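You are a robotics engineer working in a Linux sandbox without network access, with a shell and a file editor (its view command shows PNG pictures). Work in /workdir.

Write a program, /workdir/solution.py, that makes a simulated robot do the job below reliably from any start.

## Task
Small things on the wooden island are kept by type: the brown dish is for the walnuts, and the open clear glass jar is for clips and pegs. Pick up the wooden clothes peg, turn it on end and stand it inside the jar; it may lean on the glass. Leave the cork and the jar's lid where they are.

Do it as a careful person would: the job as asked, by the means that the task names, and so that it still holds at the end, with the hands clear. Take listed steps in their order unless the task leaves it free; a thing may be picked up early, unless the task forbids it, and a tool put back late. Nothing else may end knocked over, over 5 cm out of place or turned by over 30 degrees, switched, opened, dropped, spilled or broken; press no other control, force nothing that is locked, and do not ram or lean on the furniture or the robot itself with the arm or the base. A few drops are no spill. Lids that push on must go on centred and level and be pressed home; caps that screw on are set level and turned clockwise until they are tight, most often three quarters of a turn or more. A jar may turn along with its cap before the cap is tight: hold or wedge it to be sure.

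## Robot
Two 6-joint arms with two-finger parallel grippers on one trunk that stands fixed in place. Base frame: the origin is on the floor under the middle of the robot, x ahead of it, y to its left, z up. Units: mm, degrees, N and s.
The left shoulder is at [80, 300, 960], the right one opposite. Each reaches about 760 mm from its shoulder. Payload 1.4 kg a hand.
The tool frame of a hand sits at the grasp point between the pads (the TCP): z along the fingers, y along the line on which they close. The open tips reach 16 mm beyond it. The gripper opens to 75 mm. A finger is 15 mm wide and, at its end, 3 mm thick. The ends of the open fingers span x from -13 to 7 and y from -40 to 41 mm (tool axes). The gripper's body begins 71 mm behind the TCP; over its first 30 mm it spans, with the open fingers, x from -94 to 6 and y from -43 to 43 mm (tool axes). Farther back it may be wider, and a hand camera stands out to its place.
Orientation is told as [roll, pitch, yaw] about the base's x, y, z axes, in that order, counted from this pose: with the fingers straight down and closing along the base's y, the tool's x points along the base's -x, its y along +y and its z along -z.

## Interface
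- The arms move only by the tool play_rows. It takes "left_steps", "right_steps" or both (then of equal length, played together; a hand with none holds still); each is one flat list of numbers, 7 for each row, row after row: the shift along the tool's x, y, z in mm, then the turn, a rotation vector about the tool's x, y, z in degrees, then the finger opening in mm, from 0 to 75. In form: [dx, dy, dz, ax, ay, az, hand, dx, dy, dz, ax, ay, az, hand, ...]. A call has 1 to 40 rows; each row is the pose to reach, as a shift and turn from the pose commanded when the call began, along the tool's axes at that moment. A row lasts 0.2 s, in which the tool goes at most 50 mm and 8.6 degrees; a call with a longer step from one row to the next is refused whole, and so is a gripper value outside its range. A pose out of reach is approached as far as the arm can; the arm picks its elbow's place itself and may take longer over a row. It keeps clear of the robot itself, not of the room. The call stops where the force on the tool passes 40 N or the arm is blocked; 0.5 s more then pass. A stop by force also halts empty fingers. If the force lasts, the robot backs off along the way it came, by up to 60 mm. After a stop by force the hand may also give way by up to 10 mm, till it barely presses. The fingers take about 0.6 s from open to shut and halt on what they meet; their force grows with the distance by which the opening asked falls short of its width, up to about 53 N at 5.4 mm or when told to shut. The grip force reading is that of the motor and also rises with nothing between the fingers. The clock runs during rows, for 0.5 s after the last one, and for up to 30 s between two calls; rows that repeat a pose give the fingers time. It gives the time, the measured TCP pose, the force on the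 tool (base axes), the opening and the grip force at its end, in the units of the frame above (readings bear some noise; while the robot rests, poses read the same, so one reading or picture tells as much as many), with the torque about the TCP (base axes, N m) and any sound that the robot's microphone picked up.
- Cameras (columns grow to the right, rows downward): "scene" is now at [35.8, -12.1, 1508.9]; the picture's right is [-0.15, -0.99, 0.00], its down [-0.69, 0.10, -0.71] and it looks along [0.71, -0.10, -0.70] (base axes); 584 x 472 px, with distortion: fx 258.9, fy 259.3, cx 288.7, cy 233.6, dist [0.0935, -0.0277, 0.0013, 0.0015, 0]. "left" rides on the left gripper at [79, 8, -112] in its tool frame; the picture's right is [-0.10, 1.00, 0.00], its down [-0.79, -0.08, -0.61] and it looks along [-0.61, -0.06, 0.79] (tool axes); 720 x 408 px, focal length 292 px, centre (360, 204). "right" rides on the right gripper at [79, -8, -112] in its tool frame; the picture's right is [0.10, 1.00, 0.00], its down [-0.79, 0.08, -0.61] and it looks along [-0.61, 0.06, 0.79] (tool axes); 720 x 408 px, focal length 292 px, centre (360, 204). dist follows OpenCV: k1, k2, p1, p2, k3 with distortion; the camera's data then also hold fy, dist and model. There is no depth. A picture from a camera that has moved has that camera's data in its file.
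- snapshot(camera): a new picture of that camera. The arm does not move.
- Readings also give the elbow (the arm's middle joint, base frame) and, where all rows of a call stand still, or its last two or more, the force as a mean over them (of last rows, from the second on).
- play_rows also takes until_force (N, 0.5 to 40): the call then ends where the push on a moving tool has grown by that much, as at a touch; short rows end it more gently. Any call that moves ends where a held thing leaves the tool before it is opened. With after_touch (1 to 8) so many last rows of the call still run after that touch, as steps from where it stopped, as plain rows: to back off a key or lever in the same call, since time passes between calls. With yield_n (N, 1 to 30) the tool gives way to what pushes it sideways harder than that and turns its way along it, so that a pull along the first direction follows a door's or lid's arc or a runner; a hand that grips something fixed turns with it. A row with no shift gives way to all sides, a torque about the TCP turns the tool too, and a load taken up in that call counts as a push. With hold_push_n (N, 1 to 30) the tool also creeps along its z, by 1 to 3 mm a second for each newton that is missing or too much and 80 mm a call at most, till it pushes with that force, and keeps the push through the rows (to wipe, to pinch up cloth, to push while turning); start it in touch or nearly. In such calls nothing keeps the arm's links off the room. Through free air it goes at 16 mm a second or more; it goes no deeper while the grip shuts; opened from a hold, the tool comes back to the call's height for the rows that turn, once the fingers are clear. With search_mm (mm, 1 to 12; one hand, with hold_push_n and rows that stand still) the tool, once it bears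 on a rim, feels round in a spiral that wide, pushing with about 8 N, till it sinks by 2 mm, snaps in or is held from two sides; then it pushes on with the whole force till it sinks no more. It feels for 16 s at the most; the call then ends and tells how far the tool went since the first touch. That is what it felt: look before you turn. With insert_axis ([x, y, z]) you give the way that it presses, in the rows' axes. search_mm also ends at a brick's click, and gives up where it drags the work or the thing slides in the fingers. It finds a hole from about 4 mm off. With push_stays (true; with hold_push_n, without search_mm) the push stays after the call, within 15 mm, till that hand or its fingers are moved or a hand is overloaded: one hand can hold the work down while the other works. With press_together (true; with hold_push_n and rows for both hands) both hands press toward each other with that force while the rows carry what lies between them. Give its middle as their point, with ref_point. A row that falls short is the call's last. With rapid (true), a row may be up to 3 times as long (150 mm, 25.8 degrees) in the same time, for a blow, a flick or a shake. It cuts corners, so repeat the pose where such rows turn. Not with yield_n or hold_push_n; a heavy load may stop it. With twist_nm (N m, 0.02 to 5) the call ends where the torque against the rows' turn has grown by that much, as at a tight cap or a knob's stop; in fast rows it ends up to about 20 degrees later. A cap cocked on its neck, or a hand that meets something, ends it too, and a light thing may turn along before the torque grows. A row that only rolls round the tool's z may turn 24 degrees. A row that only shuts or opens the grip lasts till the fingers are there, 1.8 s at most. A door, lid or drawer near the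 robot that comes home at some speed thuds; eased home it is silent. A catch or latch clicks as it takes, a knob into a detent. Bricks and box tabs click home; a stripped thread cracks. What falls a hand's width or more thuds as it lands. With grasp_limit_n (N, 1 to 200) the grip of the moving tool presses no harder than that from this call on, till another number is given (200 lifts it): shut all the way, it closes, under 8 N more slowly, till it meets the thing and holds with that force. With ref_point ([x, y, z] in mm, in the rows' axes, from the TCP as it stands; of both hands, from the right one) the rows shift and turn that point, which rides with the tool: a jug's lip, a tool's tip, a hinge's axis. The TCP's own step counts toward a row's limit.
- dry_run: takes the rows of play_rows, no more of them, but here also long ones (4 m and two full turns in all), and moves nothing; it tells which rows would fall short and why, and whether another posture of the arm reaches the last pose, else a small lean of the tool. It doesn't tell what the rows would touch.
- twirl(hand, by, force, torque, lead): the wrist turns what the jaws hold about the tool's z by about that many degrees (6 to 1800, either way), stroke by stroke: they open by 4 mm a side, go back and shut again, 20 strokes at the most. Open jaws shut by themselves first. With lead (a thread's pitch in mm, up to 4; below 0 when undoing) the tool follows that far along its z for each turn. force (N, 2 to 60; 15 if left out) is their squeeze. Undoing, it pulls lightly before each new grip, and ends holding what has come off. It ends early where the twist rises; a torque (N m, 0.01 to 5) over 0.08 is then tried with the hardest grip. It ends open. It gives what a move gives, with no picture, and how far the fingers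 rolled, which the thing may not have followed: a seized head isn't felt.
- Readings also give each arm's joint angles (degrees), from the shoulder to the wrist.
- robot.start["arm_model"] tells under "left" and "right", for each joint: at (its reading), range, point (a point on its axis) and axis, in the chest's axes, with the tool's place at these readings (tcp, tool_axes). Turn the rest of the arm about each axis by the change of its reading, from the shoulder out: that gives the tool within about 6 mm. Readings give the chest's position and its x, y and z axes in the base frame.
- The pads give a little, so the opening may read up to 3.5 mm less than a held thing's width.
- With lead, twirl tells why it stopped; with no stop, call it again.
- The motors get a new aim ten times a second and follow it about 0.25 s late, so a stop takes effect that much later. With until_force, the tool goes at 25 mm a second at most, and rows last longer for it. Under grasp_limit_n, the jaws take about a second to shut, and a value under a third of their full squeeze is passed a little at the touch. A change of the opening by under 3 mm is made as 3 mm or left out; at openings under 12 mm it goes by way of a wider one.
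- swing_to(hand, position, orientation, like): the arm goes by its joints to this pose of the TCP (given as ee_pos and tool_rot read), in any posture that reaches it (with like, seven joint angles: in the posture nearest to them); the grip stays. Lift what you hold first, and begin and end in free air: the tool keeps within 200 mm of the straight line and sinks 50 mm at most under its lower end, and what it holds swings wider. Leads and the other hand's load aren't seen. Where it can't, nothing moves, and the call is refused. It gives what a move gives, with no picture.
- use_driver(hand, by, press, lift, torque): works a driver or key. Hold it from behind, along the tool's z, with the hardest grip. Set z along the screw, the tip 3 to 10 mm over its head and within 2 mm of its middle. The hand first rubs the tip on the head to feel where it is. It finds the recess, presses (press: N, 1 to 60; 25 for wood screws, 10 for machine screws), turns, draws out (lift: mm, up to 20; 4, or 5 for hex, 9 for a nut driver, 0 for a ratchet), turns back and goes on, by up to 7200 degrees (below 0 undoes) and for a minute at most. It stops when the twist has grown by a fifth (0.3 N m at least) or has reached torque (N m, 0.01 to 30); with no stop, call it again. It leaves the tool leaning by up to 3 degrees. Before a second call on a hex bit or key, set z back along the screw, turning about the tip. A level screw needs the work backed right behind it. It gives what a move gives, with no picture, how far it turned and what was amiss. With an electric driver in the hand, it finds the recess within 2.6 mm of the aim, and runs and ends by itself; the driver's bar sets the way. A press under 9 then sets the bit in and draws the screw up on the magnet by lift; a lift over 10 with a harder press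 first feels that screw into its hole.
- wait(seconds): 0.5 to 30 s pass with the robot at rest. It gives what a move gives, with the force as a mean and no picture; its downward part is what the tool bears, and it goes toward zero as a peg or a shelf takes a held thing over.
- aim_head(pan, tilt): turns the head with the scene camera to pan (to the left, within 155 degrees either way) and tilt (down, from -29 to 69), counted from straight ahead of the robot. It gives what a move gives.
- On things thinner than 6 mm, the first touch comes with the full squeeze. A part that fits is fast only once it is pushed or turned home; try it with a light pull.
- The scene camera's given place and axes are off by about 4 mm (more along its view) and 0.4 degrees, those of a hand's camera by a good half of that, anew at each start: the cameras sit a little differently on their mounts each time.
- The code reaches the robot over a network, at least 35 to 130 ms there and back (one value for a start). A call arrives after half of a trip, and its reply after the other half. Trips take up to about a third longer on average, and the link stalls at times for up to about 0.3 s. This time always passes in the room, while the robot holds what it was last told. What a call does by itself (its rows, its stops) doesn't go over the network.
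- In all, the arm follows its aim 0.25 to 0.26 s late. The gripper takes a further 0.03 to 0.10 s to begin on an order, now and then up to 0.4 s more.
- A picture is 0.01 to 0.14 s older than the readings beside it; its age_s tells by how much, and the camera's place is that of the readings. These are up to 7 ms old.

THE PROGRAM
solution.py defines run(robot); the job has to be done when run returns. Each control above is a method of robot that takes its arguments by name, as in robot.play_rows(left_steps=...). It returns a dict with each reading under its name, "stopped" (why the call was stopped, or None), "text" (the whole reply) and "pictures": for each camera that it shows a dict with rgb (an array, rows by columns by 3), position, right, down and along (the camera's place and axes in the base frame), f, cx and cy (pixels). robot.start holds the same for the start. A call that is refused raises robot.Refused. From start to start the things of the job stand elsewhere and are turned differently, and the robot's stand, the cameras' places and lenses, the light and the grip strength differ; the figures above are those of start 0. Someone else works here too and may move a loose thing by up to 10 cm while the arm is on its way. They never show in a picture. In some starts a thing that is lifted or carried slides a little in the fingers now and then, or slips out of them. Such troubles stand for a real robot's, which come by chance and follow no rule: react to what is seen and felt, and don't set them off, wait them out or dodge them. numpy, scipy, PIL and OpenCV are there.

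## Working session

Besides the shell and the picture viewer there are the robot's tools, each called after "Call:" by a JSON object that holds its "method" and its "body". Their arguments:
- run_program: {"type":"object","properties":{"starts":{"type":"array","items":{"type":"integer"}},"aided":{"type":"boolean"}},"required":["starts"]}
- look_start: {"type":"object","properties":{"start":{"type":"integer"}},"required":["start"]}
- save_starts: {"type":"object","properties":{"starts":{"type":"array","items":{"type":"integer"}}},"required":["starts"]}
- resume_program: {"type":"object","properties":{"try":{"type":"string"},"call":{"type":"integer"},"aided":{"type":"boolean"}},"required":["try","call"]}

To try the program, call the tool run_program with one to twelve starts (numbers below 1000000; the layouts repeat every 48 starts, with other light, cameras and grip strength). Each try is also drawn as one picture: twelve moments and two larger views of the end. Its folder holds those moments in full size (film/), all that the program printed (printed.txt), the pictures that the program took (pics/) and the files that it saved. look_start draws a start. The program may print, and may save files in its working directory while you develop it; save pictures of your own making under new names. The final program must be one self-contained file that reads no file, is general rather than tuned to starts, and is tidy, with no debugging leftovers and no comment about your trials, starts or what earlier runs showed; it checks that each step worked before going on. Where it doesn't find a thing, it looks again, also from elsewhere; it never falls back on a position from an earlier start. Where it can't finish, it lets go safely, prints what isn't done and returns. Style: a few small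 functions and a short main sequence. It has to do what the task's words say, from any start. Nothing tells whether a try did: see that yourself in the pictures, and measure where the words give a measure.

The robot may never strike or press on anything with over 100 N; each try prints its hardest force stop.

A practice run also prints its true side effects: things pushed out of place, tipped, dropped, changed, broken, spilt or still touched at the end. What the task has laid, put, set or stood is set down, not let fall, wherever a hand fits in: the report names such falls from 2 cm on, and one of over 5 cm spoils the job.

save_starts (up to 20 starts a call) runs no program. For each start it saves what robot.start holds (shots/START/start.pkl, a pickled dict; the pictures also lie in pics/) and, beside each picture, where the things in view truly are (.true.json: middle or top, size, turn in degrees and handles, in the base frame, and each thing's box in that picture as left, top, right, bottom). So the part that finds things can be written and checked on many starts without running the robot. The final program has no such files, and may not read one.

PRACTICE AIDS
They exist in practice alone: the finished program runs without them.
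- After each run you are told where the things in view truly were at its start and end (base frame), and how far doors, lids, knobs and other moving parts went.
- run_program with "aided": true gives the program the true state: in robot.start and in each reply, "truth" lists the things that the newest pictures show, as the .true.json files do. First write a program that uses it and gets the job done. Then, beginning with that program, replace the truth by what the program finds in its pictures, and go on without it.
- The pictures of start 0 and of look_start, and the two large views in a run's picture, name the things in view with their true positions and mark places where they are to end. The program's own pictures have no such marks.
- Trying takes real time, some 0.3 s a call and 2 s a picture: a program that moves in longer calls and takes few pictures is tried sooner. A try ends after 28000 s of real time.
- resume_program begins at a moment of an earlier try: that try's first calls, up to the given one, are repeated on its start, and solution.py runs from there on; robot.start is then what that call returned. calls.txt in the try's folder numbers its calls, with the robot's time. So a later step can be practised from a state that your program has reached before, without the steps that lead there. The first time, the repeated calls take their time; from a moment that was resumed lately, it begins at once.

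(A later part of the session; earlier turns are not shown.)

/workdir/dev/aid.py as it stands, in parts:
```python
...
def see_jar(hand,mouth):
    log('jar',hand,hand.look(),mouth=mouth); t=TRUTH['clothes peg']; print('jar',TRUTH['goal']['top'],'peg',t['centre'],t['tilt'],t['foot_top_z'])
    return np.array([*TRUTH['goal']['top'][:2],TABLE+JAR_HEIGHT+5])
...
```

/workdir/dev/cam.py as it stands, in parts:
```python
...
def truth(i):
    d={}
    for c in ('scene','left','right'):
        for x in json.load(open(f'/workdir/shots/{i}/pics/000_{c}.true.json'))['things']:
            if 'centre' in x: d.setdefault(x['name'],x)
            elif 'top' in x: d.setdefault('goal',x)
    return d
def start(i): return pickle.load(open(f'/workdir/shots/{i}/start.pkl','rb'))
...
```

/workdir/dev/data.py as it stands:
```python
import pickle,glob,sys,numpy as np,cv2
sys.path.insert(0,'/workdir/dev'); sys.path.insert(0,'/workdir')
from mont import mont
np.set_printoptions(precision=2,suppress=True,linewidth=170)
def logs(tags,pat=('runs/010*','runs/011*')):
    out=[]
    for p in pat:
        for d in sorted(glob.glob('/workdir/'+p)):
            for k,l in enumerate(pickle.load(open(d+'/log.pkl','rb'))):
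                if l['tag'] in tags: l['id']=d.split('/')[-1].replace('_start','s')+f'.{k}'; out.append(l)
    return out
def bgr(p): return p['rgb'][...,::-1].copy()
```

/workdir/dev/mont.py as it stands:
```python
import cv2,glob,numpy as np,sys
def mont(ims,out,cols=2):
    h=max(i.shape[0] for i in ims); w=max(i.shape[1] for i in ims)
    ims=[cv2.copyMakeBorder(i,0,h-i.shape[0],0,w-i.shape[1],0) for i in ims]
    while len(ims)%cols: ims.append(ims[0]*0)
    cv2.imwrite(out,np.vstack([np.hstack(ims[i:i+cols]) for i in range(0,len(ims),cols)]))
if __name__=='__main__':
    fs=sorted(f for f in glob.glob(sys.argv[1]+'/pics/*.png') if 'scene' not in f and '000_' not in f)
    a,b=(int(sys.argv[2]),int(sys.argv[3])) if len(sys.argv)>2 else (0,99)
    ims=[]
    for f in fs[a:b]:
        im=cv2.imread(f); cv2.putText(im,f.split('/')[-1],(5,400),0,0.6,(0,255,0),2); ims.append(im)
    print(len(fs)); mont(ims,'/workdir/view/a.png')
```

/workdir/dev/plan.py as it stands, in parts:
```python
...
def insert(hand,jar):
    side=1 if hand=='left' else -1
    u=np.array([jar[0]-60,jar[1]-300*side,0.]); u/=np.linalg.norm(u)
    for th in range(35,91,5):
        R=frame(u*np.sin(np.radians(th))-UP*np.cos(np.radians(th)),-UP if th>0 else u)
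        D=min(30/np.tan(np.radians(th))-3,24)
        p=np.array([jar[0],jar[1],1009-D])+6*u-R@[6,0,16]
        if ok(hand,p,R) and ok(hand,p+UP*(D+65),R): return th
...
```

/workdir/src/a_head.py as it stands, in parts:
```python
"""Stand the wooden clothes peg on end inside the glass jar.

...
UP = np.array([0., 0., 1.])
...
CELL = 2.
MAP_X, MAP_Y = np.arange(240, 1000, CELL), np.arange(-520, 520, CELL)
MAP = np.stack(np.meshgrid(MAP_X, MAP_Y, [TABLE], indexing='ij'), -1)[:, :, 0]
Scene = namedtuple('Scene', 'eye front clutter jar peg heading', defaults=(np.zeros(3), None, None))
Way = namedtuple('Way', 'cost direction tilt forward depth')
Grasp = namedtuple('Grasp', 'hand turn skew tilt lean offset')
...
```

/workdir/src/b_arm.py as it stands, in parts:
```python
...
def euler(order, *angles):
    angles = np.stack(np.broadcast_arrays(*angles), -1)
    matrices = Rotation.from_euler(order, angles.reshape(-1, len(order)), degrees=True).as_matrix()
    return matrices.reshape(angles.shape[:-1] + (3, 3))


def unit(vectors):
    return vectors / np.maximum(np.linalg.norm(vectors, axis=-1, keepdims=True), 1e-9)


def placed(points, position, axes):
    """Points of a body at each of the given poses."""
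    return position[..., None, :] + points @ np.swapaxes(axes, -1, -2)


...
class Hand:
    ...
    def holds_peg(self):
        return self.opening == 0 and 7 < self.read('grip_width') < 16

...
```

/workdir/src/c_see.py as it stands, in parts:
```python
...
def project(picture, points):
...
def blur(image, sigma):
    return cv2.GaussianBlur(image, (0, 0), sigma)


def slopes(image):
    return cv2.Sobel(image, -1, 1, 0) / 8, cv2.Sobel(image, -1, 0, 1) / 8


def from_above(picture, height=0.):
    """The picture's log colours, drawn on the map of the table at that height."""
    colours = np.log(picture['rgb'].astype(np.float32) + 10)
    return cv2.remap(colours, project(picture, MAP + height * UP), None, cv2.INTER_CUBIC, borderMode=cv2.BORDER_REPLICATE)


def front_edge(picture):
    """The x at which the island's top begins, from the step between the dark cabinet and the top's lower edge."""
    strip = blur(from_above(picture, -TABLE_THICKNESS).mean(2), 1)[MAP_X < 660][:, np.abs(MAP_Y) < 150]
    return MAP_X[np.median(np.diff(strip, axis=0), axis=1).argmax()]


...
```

View /workdir/view/a.png

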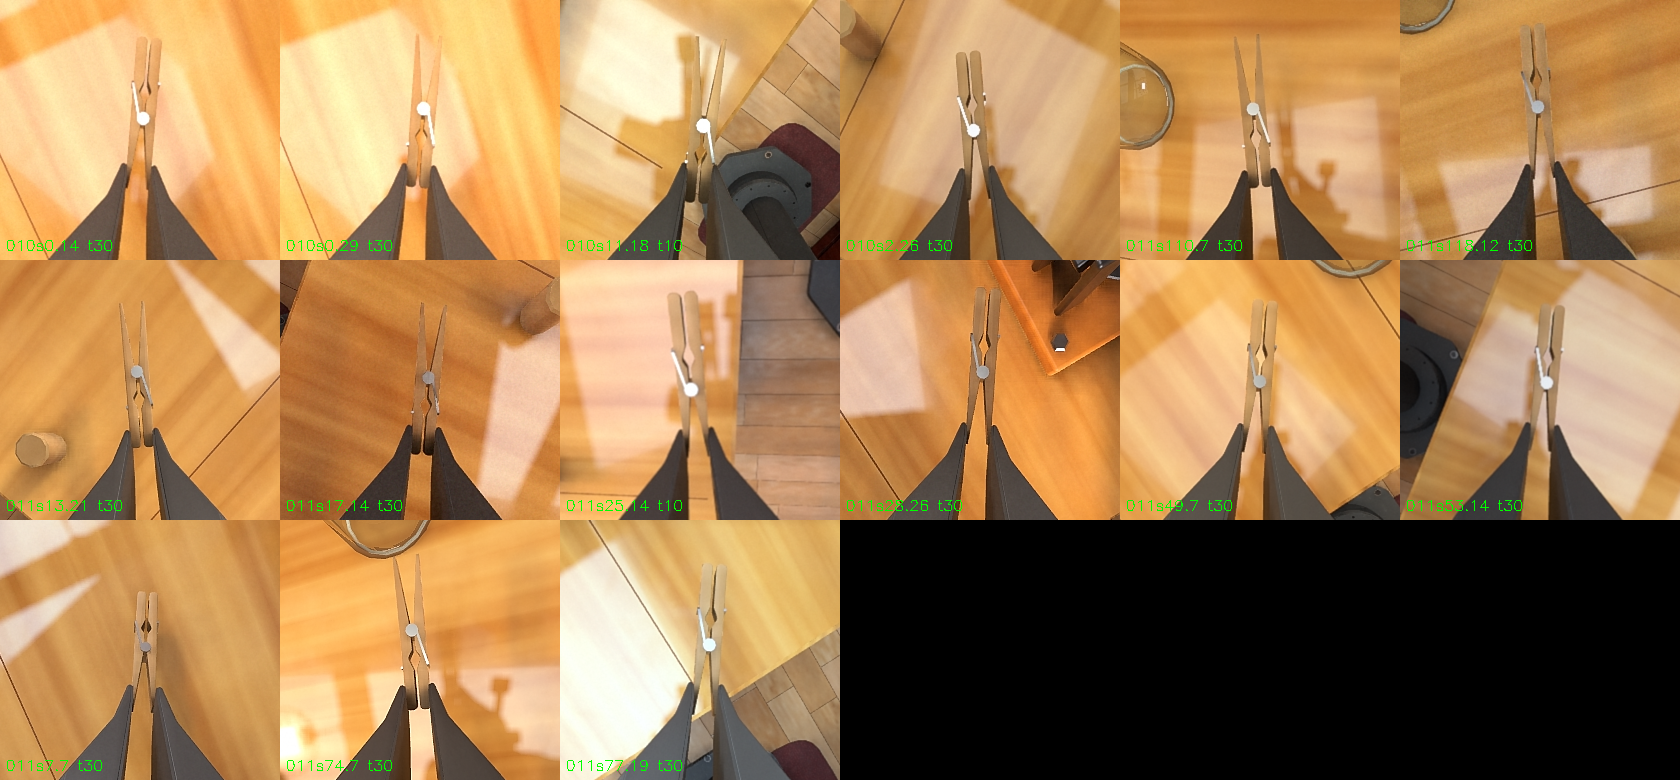

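View /workdir/view/b.png

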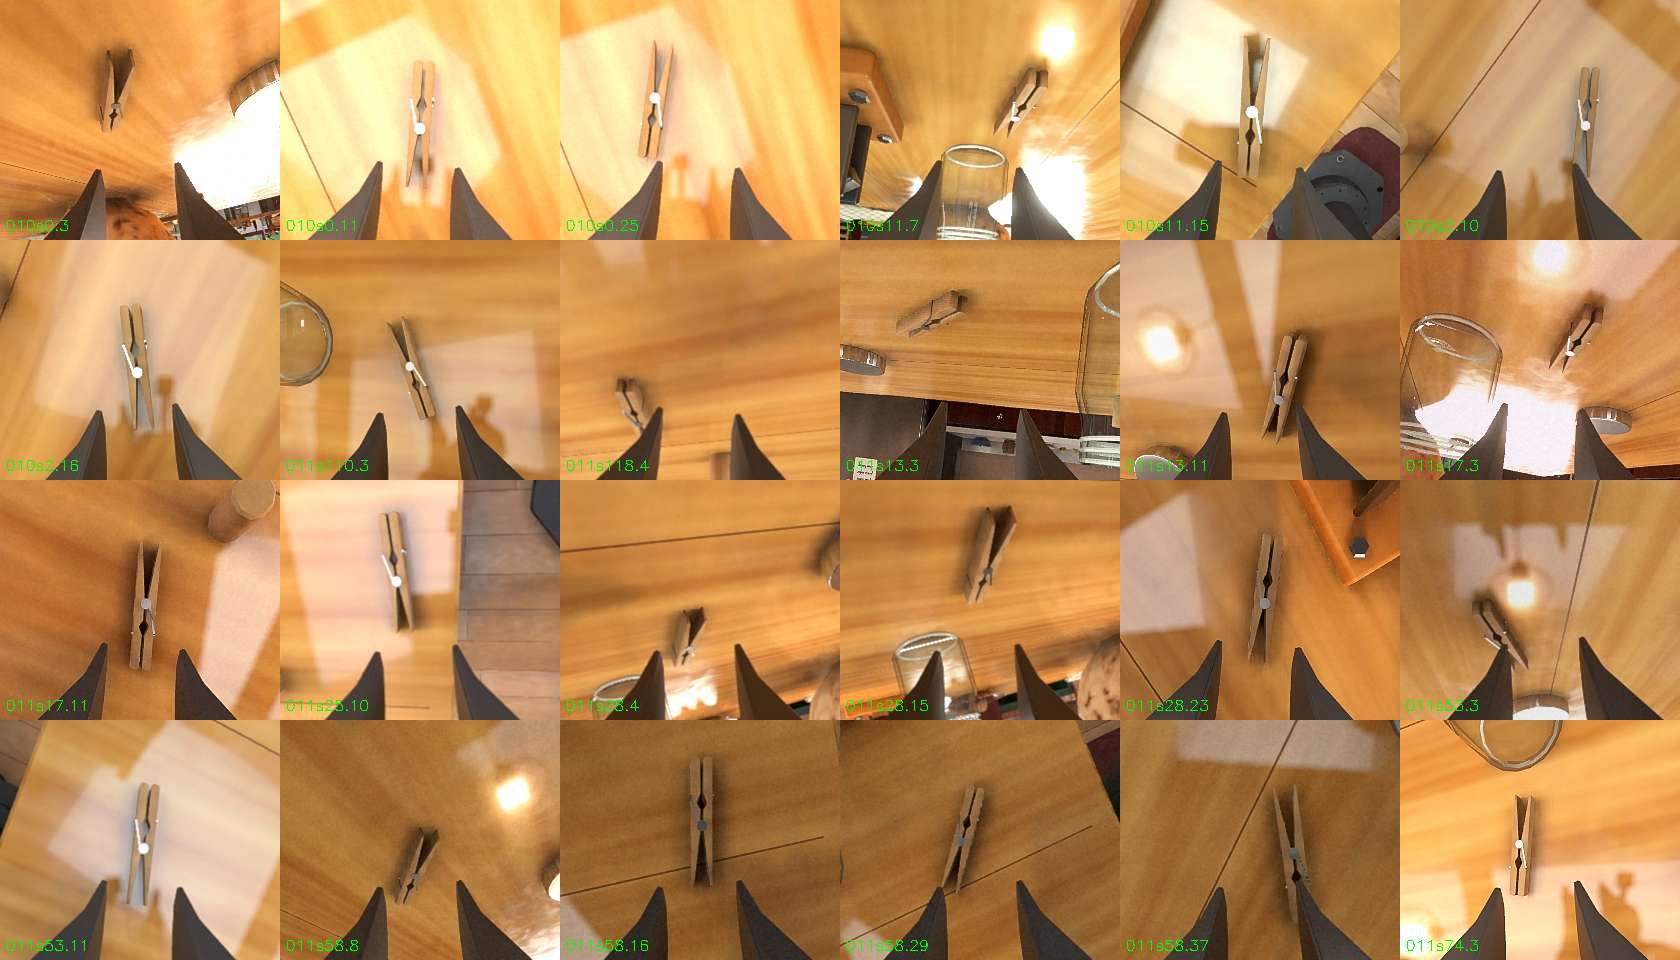

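```bash
cd /workdir; cat > src/c_see2.py <<'EOF'


# ---------------------------------------------------------------- matching shapes to pictures

def wire_frame(lines):
    """Points and tangents along polylines, with each point's weight and the two faces that meet there."""
    rows = []
    for corners, weight, *faces in lines:
        for a, b in zip(np.array(corners[:-1], float), np.array(corners[1:], float)):
            count = int(np.linalg.norm(b - a) / 7) + 1
            rows += [(a + (b - a) * (k + 0.5) / count, unit(b - a), weight, faces) for k in range(count)]
    return Shape(*(np.float32(column) for column in zip(*rows)))


def circle(x, z, radius, count):
    return [(x + radius * np.cos(a), radius * np.sin(a), z) for a in np.linspace(0, 2 * np.pi, count + 1)]


def peg_shape():
    """The peg's edges about its middle: x points to the jaws, z along the spring's coil."""
    lines = []
    for z in (-5, 5):
        side = (0, 0, z / 5)
        lines += [(circle(-1.5, z, 3.2, 8), 0.7, side, side), ([(18, 0, z), (33, 0, z)], 1, side, side),
                  ([(36, -5, z), (36, 5, z)], 1, side, (1, 0, 0)), ([(2, 0.66 * z, z), (15, 1.2 * z, z)], 0.5, side, side)]
        for y in (-1, 1):
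            lines += [([(-36, 6.1 * y, z), (34, 6.1 * y, z)], 1, side, (0, y, 0)),
                      ([(-36, 5 * y, z), (-6, 1.05 * y, z)], 1, side, side),
                      ([(7, 0.7 * y, z), (11.5, 2.7 * y, z), (16, 0.7 * y, z)], 1, side, side)]
    for y in (-1, 1):
        lines += [([(x, 5.8 * y, -5), (x, 5.8 * y, 5)], 1, (0, y, 0), (x / 36, 0, 0)) for x in (-36, 15.5, 35.5)]
    return wire_frame(lines)


PEG = peg_shape()


def finger_mask(picture, hand):
    """1 where the picture is free of the hand's fingers, else 0."""
    mask = np.ones(picture['rgb'].shape[:2], np.float32)
    gap = hand.read('grip_width') / 2
    for y in (-1, 1):
        finger = [(x, y * (gap + out), z) for z in (17, -60) for x in (7, z - 24) for out in (-1, 4 + (16 - z) / 3)]
        pixels = project(picture, placed(np.array(finger), *hand.pose()))
        cv2.fillConvexPoly(mask, cv2.convexHull(np.int32(pixels)), 0)
    return cv2.erode(mask, np.ones((5, 5)))


def edge_field(picture):
    """Direction (as the doubled angle) and clearness of the colour edges at each pixel."""
    x, y = slopes(blur(np.log(picture['rgb'].astype(np.float32) + 20), 0.8))
    xx, xy, yy = (blur(product.mean(2), 0.7) for product in (x * x, x * y, y * y))
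    return np.dstack([yy - xx, -2 * xy]) / (xx + yy + 0.012 ** 2)[..., None]


def match(picture, field, shape, position, axes):
    """How well the shape's visible lines lie on those of the field at each pose, up to 1."""
    position, axes = np.float32(position), np.float32(axes)
    points = placed(shape.points, position, axes)
    pixels = project(picture, points)
    run = project(picture, points + shape.tangents @ np.swapaxes(axes, 1, 2)) - pixels
    x, y = run[..., 0], run[..., 1]
    seen = cv2.remap(field, pixels, None, cv2.INTER_LINEAR)
    agreement = (seen[..., 0] * (x * x - y * y) + seen[..., 1] * 2 * x * y) / (x * x + y * y + 0.01)
    to_camera = np.einsum('ni,nij->nj', unit(picture['position'] - position), axes)
    weights = shape.weights * np.clip(4 * (to_camera @ np.swapaxes(shape.faces, 0, 1).swapaxes(1, 2)).max(0), 0, 1)
    return (agreement * weights).sum(1) / (np.abs(weights).sum(1) + 10)


def fit(picture, field, shape, poses, guesses, steps, penalty):
    """Refine the best of the guessed parameters by random steps. Gives the best score and its parameters."""
    random = np.random.default_rng(0)
    for size in (1, 1, 0.7, 0.7, 0.5, 0.5, 0.3, 0.2, 0.1, 0):
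        soft = blur(field, 0.3 + 1.2 * size)
        parts = np.array_split(guesses, len(guesses) // 1000 + 1)
        scores = np.concatenate([match(picture, soft, shape, *poses(part)) - penalty(part) for part in parts])
        best = guesses[np.argsort(-scores)[:int(10 + 200 * size ** 2)]]
        guesses = np.vstack([best, random.choice(best, 2000) + size * random.normal(size=(2000, len(steps))) * steps])
    return scores.max(), best[0]
EOF
sed -i "s/^Way = namedtuple/Shape = namedtuple('Shape', 'points tangents weights faces')\nWay = namedtuple/" src/a_head.py
cat > dev/build.sh <<'EOF'
cd /workdir; cat src/a_head.py src/b_arm.py src/c_see.py src/c_see2.py src/d_plan.py > dev/lib.py
EOF
sh dev/build.sh
cat >> dev/data.py <<'EOF'
from lib import *
import lib
class FakeHand(Hand):
    def __init__(s,l): s.l=l; s.name=l['hand']; s.side=1 if s.name=='left' else -1
    def read(s,k): return s.l['width']
    def pose(s): return s.l['pose']
    def look(s): return s.l['pic']
def draw(pic,shape,pos,axes,box=None,z=2,text='',size=80):
    uv=project(pic,placed(shape.points,pos,axes)); c=project(pic,pos)
    v=unit(pic['position']-pos)@axes; vis=(shape.faces@v).max(1)>0.1
    c=(uv.max(0)+uv.min(0))/2
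    M=np.float32([[z,0,z*(size-c[0])],[0,z,z*(size-c[1])]])
    im=cv2.warpAffine(bgr(pic),M,(int(2*size*z),)*2,flags=cv2.INTER_CUBIC)
    for u in uv[vis]: cv2.circle(im,tuple(np.int32(np.round(M@[*u,1]))),1,(255,0,0),-1)
    cv2.putText(im,text,(3,14),0,0.45,(0,0,0),3); cv2.putText(im,text,(3,14),0,0.45,(0,255,0),1)
    return im
EOF
cat > dev/t_peg.py <<'EOF'
from data import *
import time
L=[l for l in logs(['peg']) if l['search']>3]
print([ (l['id'],l['truth']['clothes peg']['foot_top_z']) for l in logs(['peg','scene']) if l['truth']['clothes peg']['foot_top_z']!=[920,930]])
ims=[];R=[]
for l in L:
    pic=l['pic']; h=FakeHand(l); t=l['truth']['clothes peg']; t0=time.time()
    field=edge_field(pic)*finger_mask(pic,h)[...,None]
    rng=np.random.default_rng(1); n=20000
    mean=np.array([*t['centre'],t['yaw'],0,0]); sp=np.array([14,14,6,7,3,3])
    g=mean+sp*rng.normal(size=(n,6)); g[::2,3]+=180
    def poses(p): return p[:,:3],euler('ZYX',p[:,3],p[:,4],p[:,5])
    def pen(p):
        d=p-mean; d[:,3]=(d[:,3]+90)%180-90
        return 0.004*((d/sp)**2).sum(1)
    s,p=fit(pic,field,PEG,poses,g,[1.5,1.5,1.5,2,2,2],pen)
    d=p-mean; d[3]=(d[3]+180)%360-180; R.append([s,*d,time.time()-t0])
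    ims.append((s,draw(pic,PEG,*[a[0] for a in poses(p[None])],z=1.6,text=l['id']+' %.2f'%s)))
R=np.array(R); o=np.argsort(R[:,0])
for k in o[:14]: print(L[k]['id'],R[k])
print(np.median(R,0),R.std(0),(np.abs(R[:,4])>90).sum())
mont([ims[k][1] for k in [*o[:14],*o[14::9]]][:21],'/workdir/view/a.png',7)
EOF
python dev/t_peg.py
```

```text
[]
010s2.11 [   0.15   19.61  -25.54   -3.61 -178.2     1.7    -3.85    0.31]
011s118.4 [ 0.28  8.48  2.84 -1.13 -0.48 -0.62  0.72  0.3 ]
011s58.3 [  0.35  16.19 -11.71  -2.89  -3.13   3.88   1.12   0.3 ]
011s58.4 [  0.41  34.8  -21.89  21.78  -4.86  -0.13   2.73   0.29]
010s11.3 [ 0.47  4.27 11.4  11.64  0.9   3.32  0.49  0.3 ]
010s11.8 [ 0.49  0.01  7.25 -0.27  2.34 -0.12 -0.38  0.3 ]
011s13.3 [ 0.52 -3.42  1.66 -5.39 -0.4  -2.67 -0.38  0.3 ]
011s53.4 [   0.52   48.41  -10.81    4.54 -179.42    1.74   -0.23    0.29]
011s58.37 [  0.52   6.25 -25.29  -2.42  -5.96   4.66  -1.12   0.3 ]
011s53.3 [  0.52   9.13  -9.35   0.27 178.18   4.04  -1.64   0.29]
011s28.4 [  0.53  -0.17 -11.39  -0.27   1.04  -2.38  -1.21   0.29]
011s49.3 [ 0.55 -0.91 10.   -0.3   0.71 -2.93 -1.61  0.29]
011s13.4 [ 0.56 -4.7  -2.53 -1.44 -0.69 -2.71  2.28  0.31]
011s17.4 [ 0.57  5.61 -0.52 -2.66 -0.41 -1.38 -0.88  0.31]
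[ 0.67  0.62 -0.49 -1.14  0.49 -1.83  0.37  0.3 ] [ 0.1   8.13  7.94  5.06 35.28  2.75  1.93  0.01] 3
```

View /workdir/view/a.png

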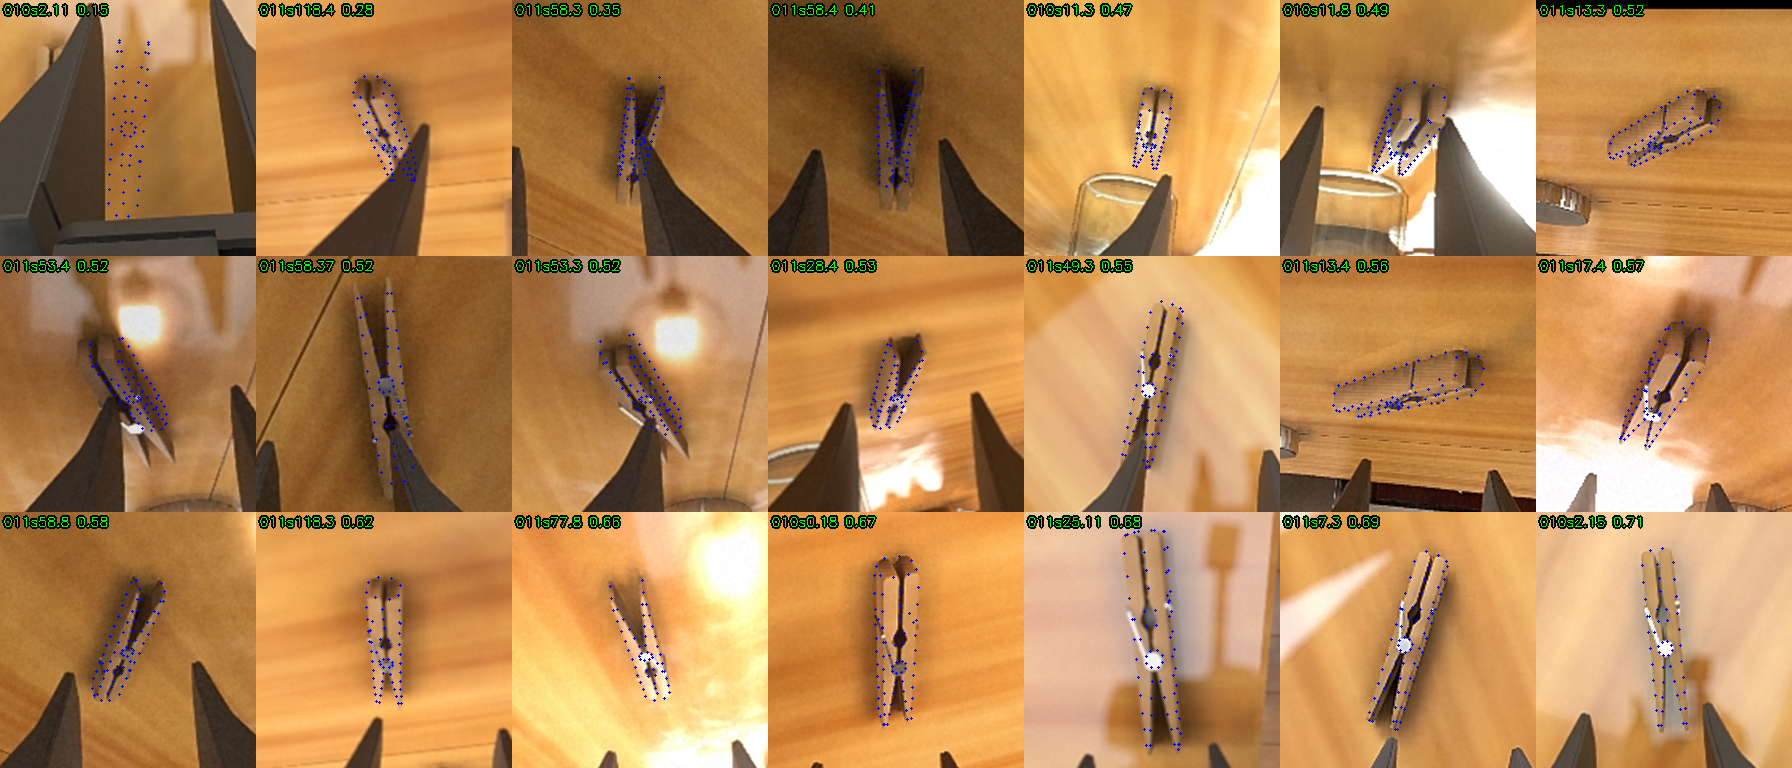

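```bash
cd /workdir; python - <<'EOF'
s=open('src/c_see2.py').read()
s=s.replace("""    return (agreement * weights).sum(1) / (np.abs(weights).sum(1) + 10)
""","""    return (agreement * weights).sum(1) / ((np.abs(weights) * (0.25 + 0.75 * seen[..., 2])).sum(1) + 10)
""")
s=s.replace("""    return np.dstack([yy - xx, -2 * xy]) / (xx + yy + 0.012 ** 2)[..., None]
""","""    strength = xx + yy + 0.012 ** 2
    return np.dstack([yy - xx, -2 * xy, strength]) / strength[..., None]
""")
open('src/c_see2.py','w').write(s)
EOF
sh dev/build.sh
cat > dev/t_wide.py <<'EOF'
from data import *
import time
L=logs(['viewpeg']); ims=[];R=[]
def wide(pic,field,mean,roll,n=60000,sp=50):
    rng=np.random.default_rng(1)
    g=np.column_stack([mean+rng.normal(size=(n,3))*[sp,sp,5],rng.uniform(0,360,n),np.zeros(n),np.full(n,roll)])
    def poses(p): return p[:,:3],euler('ZYX',p[:,3],p[:,4],p[:,5])
    def pen(p): return 0.004*(((p[:,:3]-mean)/[sp,sp,8])**2).sum(1)+0.004*((p[:,4]/3)**2+((p[:,5]-roll)/3)**2)
    s,p=fit(pic,field,PEG,poses,g,[3,3,2,4,1,1],pen)
    return s,p,[a[0] for a in poses(p[None])]
for l in L:
    pic=l['pic']; h=FakeHand(l); t=l['truth']['clothes peg']; t0=time.time()
    field=edge_field(pic)*finger_mask(pic,h)[...,None]; c=np.array(t['centre'])
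    s,p,P=wide(pic,field,c+[20,-20,0],0); dt=time.time()-t0
    f2=field.copy(); cv2.fillConvexPoly(f2,cv2.convexHull(np.int32(project(pic,placed(PEG.points*[1.15,1.8,1.5],*P)))),(0,0,1))
    s2,p2,P2=wide(pic,f2,c,0,sp=80); s3,p3,P3=wide(pic,f2,c,90,sp=80); s4,_,_=wide(pic,field,c,90,n=20000,sp=20)
    R.append([s,s2,s3,s4,*(p[:3]-c),(p[3]-t['yaw']+180)%360-180,np.linalg.norm(pic['position']-c),dt]); print(l['id'],np.array(R[-1]))
    ims.append([draw(pic,PEG,*Q,z=2,size=50,text=l['id']+' %.2f'%q) for q,Q in ((s,P),(s2,P2),(s3,P3))])
R=np.array(R); print(np.median(R,0),R.std(0))
mont([ims[k][0] for k in np.argsort(R[:,0])[:8]]+[ims[k][1] for k in np.argsort(-R[:,1])[:8]]+[ims[k][2] for k in np.argsort(-R[:,2])[:8]],'/workdir/view/a.png',8)
EOF
python dev/t_wide.py
```

```text
010s0.2 [  0.48   0.55   0.59   0.5   64.31 -55.73   4.47  39.88 361.62   0.72]
010s0.9 [  0.64   0.53   0.56   0.61   4.94  -2.57  -4.05   3.73 339.81   0.73]
010s0.17 [  0.59   0.5    0.53   0.57   0.51   2.14   1.1    2.84 337.69   0.72]
010s0.24 [  0.62   0.52   0.54   0.59   2.36  -0.78  -2.38   2.08 340.05   0.7 ]
010s11.2 [  0.6    0.55   0.55   0.6   -4.14  14.47  -3.63  -1.01 358.08   0.76]
010s11.6 [   0.57    0.51    0.5     0.59   40.67   23.54   -4.16 -174.26  354.82    0.74]
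010s11.13 [  0.62   0.61   0.55   0.55 114.52 -40.8    1.31 147.95 331.35   0.76]
010s2.2 [  0.65   0.53   0.49   0.61   5.77  -6.57   8.7    3.04 329.11   0.81]
010s2.9 [  0.67   0.48   0.56   0.6    6.37  -6.77   7.62   2.72 330.82   0.81]
010s2.14 [  0.66   0.51   0.52   0.61   4.9  -11.35   7.08   3.29 339.53   0.84]
010s2.21 [  0.65   0.52   0.52   0.62   0.24  -9.62  12.76   2.28 339.46   0.71]
011s110.2 [  0.59   0.55   0.54   0.55   0.24   4.39  -4.06  -1.87 318.09   0.8 ]
011s118.2 [  0.61   0.51   0.48   0.57   4.94  -7.42  11.36  -3.09 318.57   0.85]
011s118.7 [  0.61   0.48   0.53   0.56   5.21  -5.38  12.08  -4.65 340.04   0.78]
011s13.2 [  0.61   0.5    0.52   0.58  -0.72  -4.24  -3.06 179.82 363.4    0.78]
011s13.9 [  0.63   0.56   0.54   0.59  -0.92  -4.09  -1.31   0.82 361.42   0.74]
011s13.16 [  0.63   0.51   0.52   0.59  -0.25  -3.77  -1.15   1.03 315.58   0.72]
011s17.2 [   0.58    0.53    0.52    0.61    0.84   -6.67   -9.04 -179.78  349.49    0.78]
011s17.9 [  0.6    0.55   0.53   0.55  -8.27  11.94  -6.79   2.89 340.81   0.77]
011s25.2 [  0.62   0.56   0.56   0.63   6.78  -3.23  -7.88   0.36 331.55   0.73]
011s25.9 [  0.6    0.48   0.49   0.56  -4.17   0.77   1.48  -0.61 317.64   0.72]
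011s28.2 [  0.66   0.53   0.55   0.61  -8.68  -2.57   4.86   2.54 342.35   0.8 ]
011s28.7 [  0.66   0.52   0.54   0.6   -9.02  -2.43   6.54   1.39 342.39   0.84]
011s28.14 [  0.66   0.53   0.51   0.6  -10.2   -1.24   7.37   2.39 340.28   0.85]
011s28.21 [  0.67   0.57   0.59   0.65   0.35  -2.8    2.6   -2.13 341.76   0.8 ]
011s49.2 [  0.65   0.52   0.5    0.64  -4.17   5.44   9.53   2.74 335.7    0.69]
011s53.2 [  0.57   0.49   0.57   0.6   22.24  -7.74  10.01 179.68 330.05   0.73]
011s53.9 [  0.55   0.49   0.55   0.54  20.58 -15.84   8.51   0.28 339.43   0.75]
011s58.2 [  0.59   0.54   0.54   0.55  31.5   -9.38   7.6   -6.32 349.62   0.81]
011s58.7 [  0.58   0.54   0.54   0.55  26.84  -7.66  10.21  -6.7  350.91   0.77]
011s58.14 [  0.58   0.48   0.52   0.51  14.44 -18.47  12.39  -9.9  311.8    0.86]
011s58.21 [  0.63   0.5    0.5    0.57  16.97 -21.76  11.45 -11.02 327.86   0.82]
011s58.28 [  0.61   0.53   0.52   0.55  12.11 -14.81  16.26  -6.24 311.07   0.82]
011s58.35 [  0.58   0.5    0.48   0.54  14.16 -18.19  15.77  -6.44 331.83   0.87]
011s7.2 [  0.63   0.5    0.5    0.58   4.29  -5.71  -3.92   1.74 341.61   0.88]
011s74.2 [  0.62   0.55   0.56   0.59  -7.05  12.41 -11.45 178.86 363.69   0.84]
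011s77.2 [  0.64   0.5    0.52   0.63  -4.87   2.61  -6.47   3.96 360.35   0.83]
011s77.7 [  0.64   0.55   0.55   0.63  -6.59   3.61  -4.84   3.99 360.19   0.85]
011s77.14 [  0.66   0.57   0.58   0.62  -0.49   8.09   5.48   3.1  331.64   0.77]
[  0.62   0.52   0.53   0.59   2.36  -4.09   4.47   1.74 339.81   0.78] [ 0.04  0.03  0.03  0.03 22.57 13.63  7.38 67.94 14.44  0.05]
```

View /workdir/view/a.png

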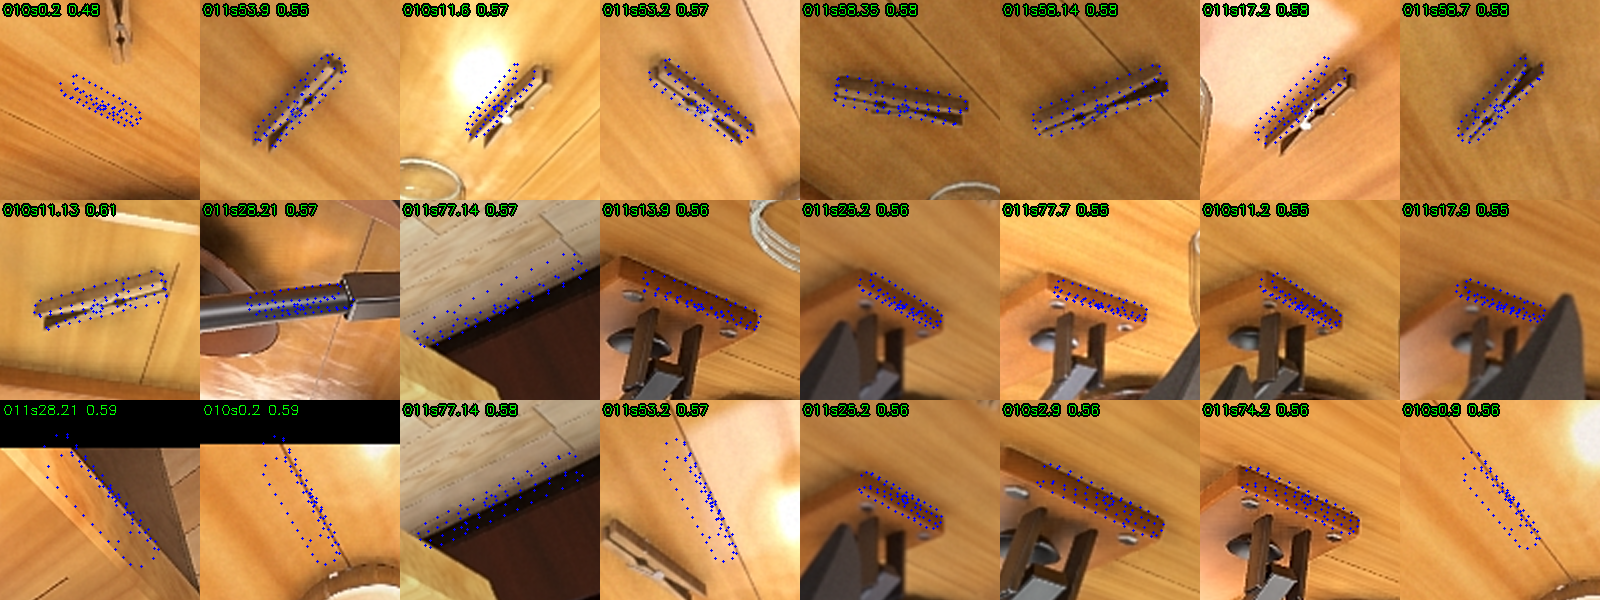

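```bash
cd /workdir; cat dev/det.py | head -60; python - <<'EOF'
import sys; sys.path.insert(0,'dev')
from data import *
from cam import start,truth
IDS=[*range(32),*range(48,80),*range(96,128)]
ims=[]
def crop(pic,c,yaw):
    A,B=np.meshgrid(np.arange(-64,64,1.),np.arange(-36,36,1.)); P=np.stack([A,B,0*A],-1)@euler('Z',yaw).T+[c[0],c[1],925]
    return cv2.remap(bgr(pic),project(pic,P),None,cv2.INTER_CUBIC)
for i in IDS:
    t=truth(i).get('clothes peg')
    if t is None: print('none',i); continue
    im=crop(start(i)['pictures']['scene'],t['centre'],t['yaw']); cv2.putText(im,str(i),(2,12),0,0.4,(255,0,0)); ims.append(im)
for l in logs(['viewpeg']):
    t=l['truth']['clothes peg']; ims.append(crop(l['pic'],t['centre'],t['yaw']))
mont(ims,'view/a.png',12)
EOF
```

```text
import sys,glob,time; sys.path.insert(0,'/workdir/dev')
from cam import *; from kin import *; from mont import mont
TABLE=920.; CELL=2.
XS=np.arange(240,960,CELL); YS=np.arange(-520,520,CELL)
GRID=np.stack(np.meshgrid(XS,YS,indexing='ij'),-1)
RINGS=[(27,87.7),(27.5,82.8),(28,77.8),(28.2,4)]
IDS=sorted(int(f.split('/')[-1]) for f in glob.glob('/workdir/shots/*'))
def plan_view(pic,image,height):
    uv=project(pic,np.dstack([GRID,np.full(GRID.shape[:2],TABLE+height)])).astype(np.float32)
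    return cv2.remap(image,uv,None,cv2.INTER_CUBIC,borderMode=cv2.BORDER_REPLICATE)
def disc(n): return cv2.getStructuringElement(cv2.MORPH_ELLIPSE,(n,n))
def blur(im,s): return cv2.GaussianBlur(im,(0,0),s)
def jar_map(pic):
    b=blur(pic['rgb'][...,2].astype(np.float32),0.5)
    F=np.tanh(cv2.morphologyEx(b,cv2.MORPH_TOPHAT,disc(7))/30)
    k=np.arange(-22,23)*CELL; rr=np.hypot(*np.meshgrid(k,k))
    out=[]
    for r,h in RINGS:
        on=np.exp(-((rr-r)/2.5)**2); off=np.exp(-((rr-r-12)/3)**2)+np.exp(-((rr-r+14)/3)**2)
        out.append(cv2.filter2D(plan_view(pic,F,h),-1,on/on.sum()-off/off.sum()))
    return out
def peaks(S,n=3,rad=20):
    S=S.copy(); o=[]
    for _ in range(n):
        i,j=np.unravel_index(S.argmax(),S.shape); o.append((S[i,j],XS[i],YS[j],i,j)); S[max(i-rad,0):i+rad,max(j-rad,0):j+rad]=-9
    return o
if __name__=='__main__':
    rows=[]
    for i in IDS:
        p=start(i)['pictures']['scene']; g=np.array(truth(i)['goal']['top'][:2])
        o=jar_map(p); S=(o[0]+o[1]+o[2])/3+o[3]
        pk=peaks(S); good=[q for q in pk if np.hypot(q[1]-g[0],q[2]-g[1])<25]; bad=[q for q in pk if q not in good]
        rows.append((good[0][0] if good else 0,bad[0][0],i,*(np.array(good[0][1:3])-g if good else (0,0)),*bad[0][1:3]))
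    R=np.array(rows); np.set_printoptions(precision=2,suppress=True,linewidth=150)
    print(R[np.argsort(R[:,0]-R[:,1])][:10]); print(np.median(R,0),R[:,3:5].std(0),np.abs(R[:,3:5]).max(0),R[:,1].max())
```

View /workdir/view/a.png

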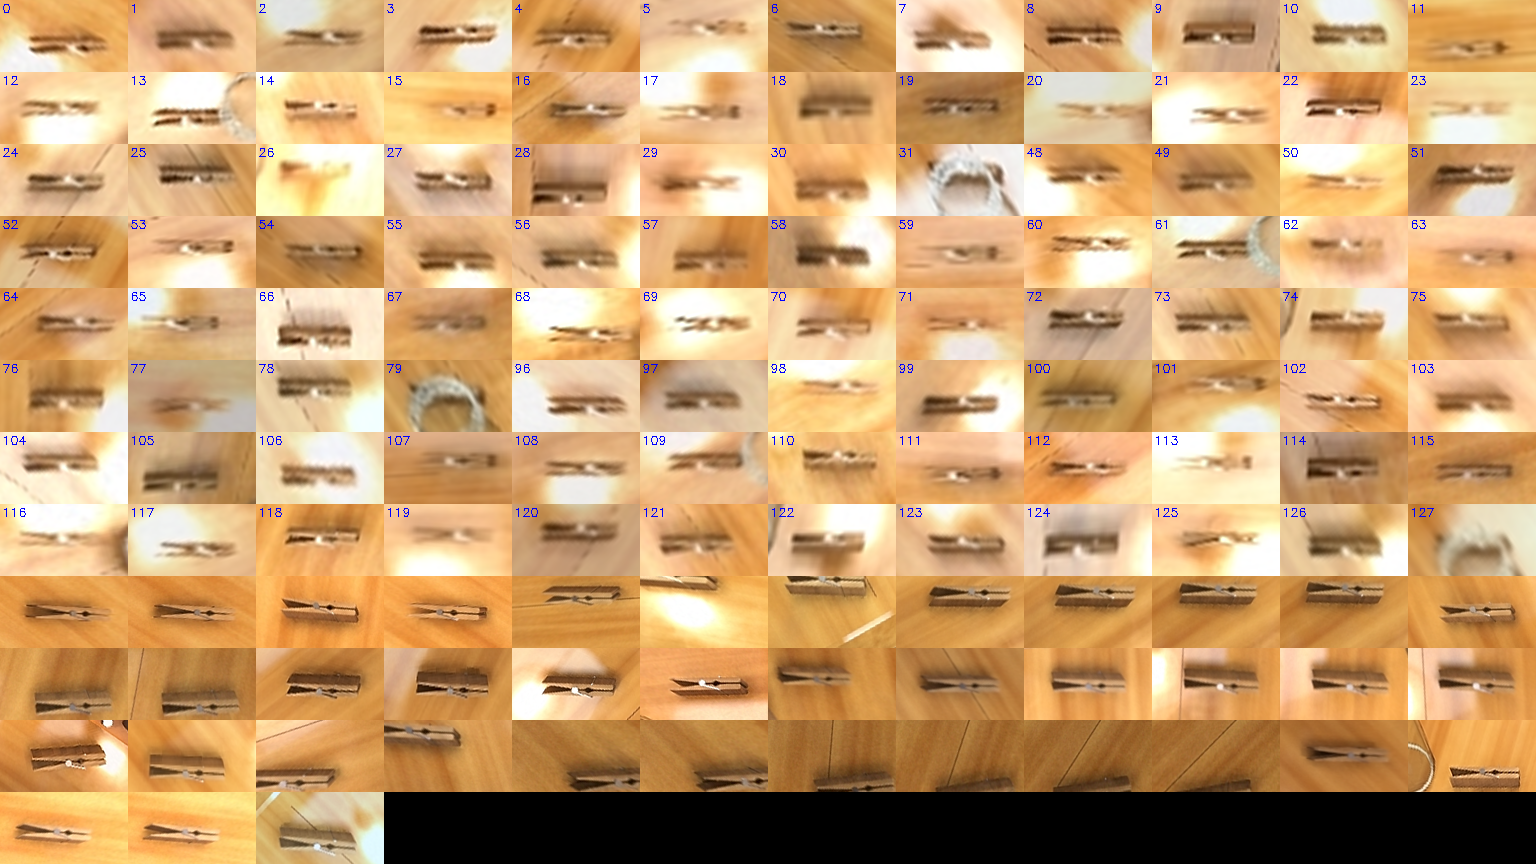

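```bash
cd /workdir; cat > dev/t_bar.py <<'EOF'
from data import *
from cam import start,truth
import time
IDS=[*range(32),*range(48,80),*range(96,128)]
def items(kind):
    if kind=='scene':
        for i in IDS:
            if i%48==31: continue
            p=start(i)['pictures']['scene']; yield str(i),p,None,truth(i)['clothes peg'],front_edge(p)
    else:
        fr={l['id'].split('.')[0]:front_edge(l['pic']) for l in logs(['scene'])}
        for l in logs(['viewpeg']): yield l['id'],l['pic'],finger_mask(l['pic'],FakeHand(l)),l['truth']['clothes peg'],fr[l['id'].split('.')[0]]
X=(MAP_X>300)&(MAP_X<900); Y=np.abs(MAP_Y)<400
def feature(pic,mask,wd,wg,k):
    L=from_above(pic,5)[X][:,Y]; g=L@np.float32([.5,.35,.15])
    dark=cv2.morphologyEx(blur(g,0.7),cv2.MORPH_BLACKHAT,cv2.getStructuringElement(cv2.MORPH_ELLIPSE,(k,k)))
    busy=np.abs(blur(g,0.7)-blur(g,2))
    f=blur(wd*dark+wg*busy,2)
    if mask is not None: f[cv2.remap(mask,project(pic,MAP+5*UP),None,cv2.INTER_NEAREST)[X][:,Y]==0]=1
    return f
def bars(f,c,a,b,w=20,e=54):
    IN=[(x,0) for x in (-26,-13,0,13,26)]; OUT=[(x,y) for x in (-38,-13,13,38) for y in (-w,w)]+[(-e,0),(e,0)]
    out=[]
    for h in range(0,180,6):
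        sh=np.int32(np.round(np.array(IN+OUT)@euler('Z',h)[:2,:2].T/CELL))
        S=np.stack([np.roll(f,-s,(0,1)) for s in sh])
        i=a*S[:5].min(0)+(1-a)*S[:5].mean(0); o=b*S[5:].max(0)+(1-b)*S[5:].mean(0)
        out.append((i-o)/(i+o+c))
    out=np.array(out); return out.max(0),out.argmax(0)*6
G=MAP[X][:,Y]
def ev(data,fp,bp,show=0):
    R=[];ims=[]
    for name,pic,mask,t,front in data:
        S,H=bars(feature(pic,mask,*fp),*bp); S[(G[...,0]<front+10)|(G[...,0]>840)|(np.abs(G[...,1])>340)]=-1
        d=np.linalg.norm(G[...,:2]-t['centre'][:2],axis=-1); lim=30 if mask is None else 70
        a=np.unravel_index(np.where(d<lim,S,-9).argmax(),S.shape); far=np.linalg.norm(G-G[a],axis=-1)>40
        b=np.unravel_index(np.where(far,S,-9).argmax(),S.shape)
        pk=(S==ndimage.maximum_filter(S,31))&far
        R.append([S[a],S[b],(S[pk]>S[a]).sum(),*(G[a][:2]-t['centre'][:2]),(H[a]-t['yaw']+90)%180-90,*G[b][:2]])
    R=np.array(R)
    print(fp,bp,'true min/10%%/med %.2f %.2f %.2f  false med/max %.2f %.2f  rank>0: %d max %d'%(R[:,0].min(),np.percentile(R[:,0],10),np.median(R[:,0]),np.median(R[:,1]),R[:,1].max(),(R[:,2]>0).sum(),R[:,2].max()),R[:,3:6].std(0),flush=True)
    for k in np.argsort(R[:,0]-R[:,1])[:show]: print(data[k][0],R[k])
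if __name__=='__main__':
    data=list(items(sys.argv[1]))
    for fp,bp in eval(sys.argv[2]): ev(data,fp,bp,int(sys.argv[3]))
EOF
P="[((1,0,15),(.05,.5,.5)),((0,3,15),(.05,.5,.5)),((1,3,15),(.1,.5,.5)),((1,0,15),(.05,.5,1)),((1,0,15),(.05,0,.5)),((1,0,11),(.05,.5,.5))]"
(python dev/t_bar.py scene "$P" 0 > /tmp/a.txt & python dev/t_bar.py hand "$P" 0 > /tmp/b.txt; wait); cat /tmp/a.txt; echo; cat /tmp/b.txt
```

```text
(1, 0, 15) (0.05, 0.5, 0.5) true min/10%/med 0.37 0.49 0.66  false med/max 0.69 0.82  rank>0: 56 max 11 [7.19 6.28 9.25]
(0, 3, 15) (0.05, 0.5, 0.5) true min/10%/med 0.28 0.48 0.60  false med/max 0.54 0.63  rank>0: 29 max 6 [7.58 6.6  5.42]
(1, 3, 15) (0.1, 0.5, 0.5) true min/10%/med 0.30 0.49 0.62  false med/max 0.55 0.65  rank>0: 26 max 9 [7.76 5.95 6.22]
(1, 0, 15) (0.05, 0.5, 1) true min/10%/med 0.27 0.41 0.62  false med/max 0.63 0.80  rank>0: 56 max 21 [7.74 6.21 9.59]
(1, 0, 15) (0.05, 0, 0.5) true min/10%/med 0.45 0.59 0.70  false med/max 0.75 0.84  rank>0: 64 max 14 [7.81 6.26 9.16]
(1, 0, 11) (0.05, 0.5, 0.5) true min/10%/med 0.36 0.50 0.65  false med/max 0.68 0.77  rank>0: 52 max 16 [7.31 6.08 9.06]

(1, 0, 15) (0.05, 0.5, 0.5) true min/10%/med 0.35 0.48 0.62  false med/max 0.60 0.82  rank>0: 20 max 8 [15.72 13.25  8.06]
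(0, 3, 15) (0.05, 0.5, 0.5) true min/10%/med 0.54 0.59 0.68  false med/max 0.47 0.71  rank>0: 1 max 1 [16.9  13.46  6.  ]
(1, 3, 15) (0.1, 0.5, 0.5) true min/10%/med 0.46 0.52 0.59  false med/max 0.47 0.66  rank>0: 4 max 1 [17.51 12.7   7.64]
(1, 0, 15) (0.05, 0.5, 1) true min/10%/med 0.24 0.40 0.57  false med/max 0.52 0.81  rank>0: 19 max 11 [16.22 13.58  8.28]
(1, 0, 15) (0.05, 0, 0.5) true min/10%/med 0.46 0.52 0.66  false med/max 0.66 0.84  rank>0: 21 max 11 [16.53 12.69 10.73]
(1, 0, 11) (0.05, 0.5, 0.5) true min/10%/med 0.40 0.50 0.63  false med/max 0.61 0.83  rank>0: 21 max 8 [17.08 12.91  8.08]
```

```bash
cd /workdir; cat > dev/t_bar2.py <<'EOF'
from t_bar import *
def local(pic,field,c,h,roll,n=4000):
    rng=np.random.default_rng(1); mean=np.array([c[0],c[1],925,h,0,roll]); sp=np.array([4,4,5,5,2,2])
    g=mean+sp*rng.normal(size=(n,6)); g[::2,3]+=180
    def poses(p): return p[:,:3],euler('ZYX',p[:,3],p[:,4],p[:,5])
    def pen(p):
        d=p-mean; d[:,3]=(d[:,3]+90)%180-90
        return 0.004*((d/sp/1.5)**2).sum(1)
    s,p=fit(pic,field,PEG,poses,g,[1.5,1.5,1.5,2,1,1],pen)
    return s,p,[a[0] for a in poses(p[None])]
kind=sys.argv[1]; data=list(items(kind)); out=[]
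for name,pic,mask,t,front in data[::1 if kind=='hand' else 2]:
    S,H=bars(feature(pic,mask,0.3,3,15),.06,.5,.5); S[(G[...,0]<front+10)|(G[...,0]>840)|(np.abs(G[...,1])>340)]=-1
    pk=np.argwhere(S==ndimage.maximum_filter(S,31)); pk=sorted(map(tuple,pk),key=lambda k:-S[k])[:4]
    field=edge_field(pic)*(1 if mask is None else mask[...,None])
    for k in pk:
        if S[k]<0.3: continue
        s,p,P=local(pic,field,G[k],H[k],0)
        out.append((np.linalg.norm(G[k][:2]-t['centre'][:2])<(30 if mask is None else 62),S[k],s,draw(pic,PEG,*P,z=2 if kind=='hand' else 4,size=44 if kind=='hand' else 22,text=name+' %.2f %.2f'%(S[k],s))))
T=sorted([o for o in out if o[0]],key=lambda o:o[1]+o[2]); F=sorted([o for o in out if not o[0]],key=lambda o:-o[1]-o[2])
print(len(T),len(F),np.array([o[1]+o[2] for o in T]),np.array([o[1]+o[2] for o in F[:30]]))
mont([o[3] for o in T[:10]+F[:20]],f'/workdir/view/{kind}.png',10)
EOF
(python dev/t_bar2.py scene > /tmp/a.txt & python dev/t_bar2.py hand > /tmp/b.txt; wait); cat /tmp/a.txt; echo; cat /tmp/b.txt; python -c "
import cv2,numpy as np
cv2.imwrite('view/a.png',np.vstack([cv2.imread('view/scene.png'),cv2.imread('view/hand.png')]))"
```

```text
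42 146 [0.78 0.79 0.83 0.85 0.85 0.9  0.9  0.91 0.92 0.93 0.96 0.96 0.97 0.99 0.99 1.   1.01 1.03 1.03 1.04 1.04 1.05 1.06 1.06 1.07 1.07 1.07 1.08 1.09 1.09 1.09 1.1  1.1
 1.11 1.12 1.13 1.14 1.15 1.15 1.16 1.18 1.21] [1.11 1.1  1.1  1.09 1.08 1.07 1.07 1.06 1.06 1.05 1.05 1.04 1.04 1.04 1.04 1.04 1.04 1.03 1.03 1.02 1.02 1.01 1.01 1.01 1.01 1.   1.   1.   1.   1.  ]

42 106 [0.7  0.72 0.78 1.08 1.09 1.13 1.16 1.17 1.17 1.17 1.18 1.18 1.19 1.2  1.2  1.22 1.22 1.23 1.23 1.24 1.25 1.25 1.25 1.25 1.26 1.26 1.26 1.26 1.27 1.28 1.29 1.29 1.3
 1.31 1.31 1.32 1.33 1.34 1.34 1.35 1.36 1.38] [1.14 1.07 1.05 1.05 1.04 1.02 0.99 0.97 0.96 0.96 0.95 0.95 0.95 0.95 0.94 0.94 0.93 0.93 0.91 0.91 0.89 0.89 0.89 0.88 0.88 0.86 0.86 0.86 0.85 0.84]
```

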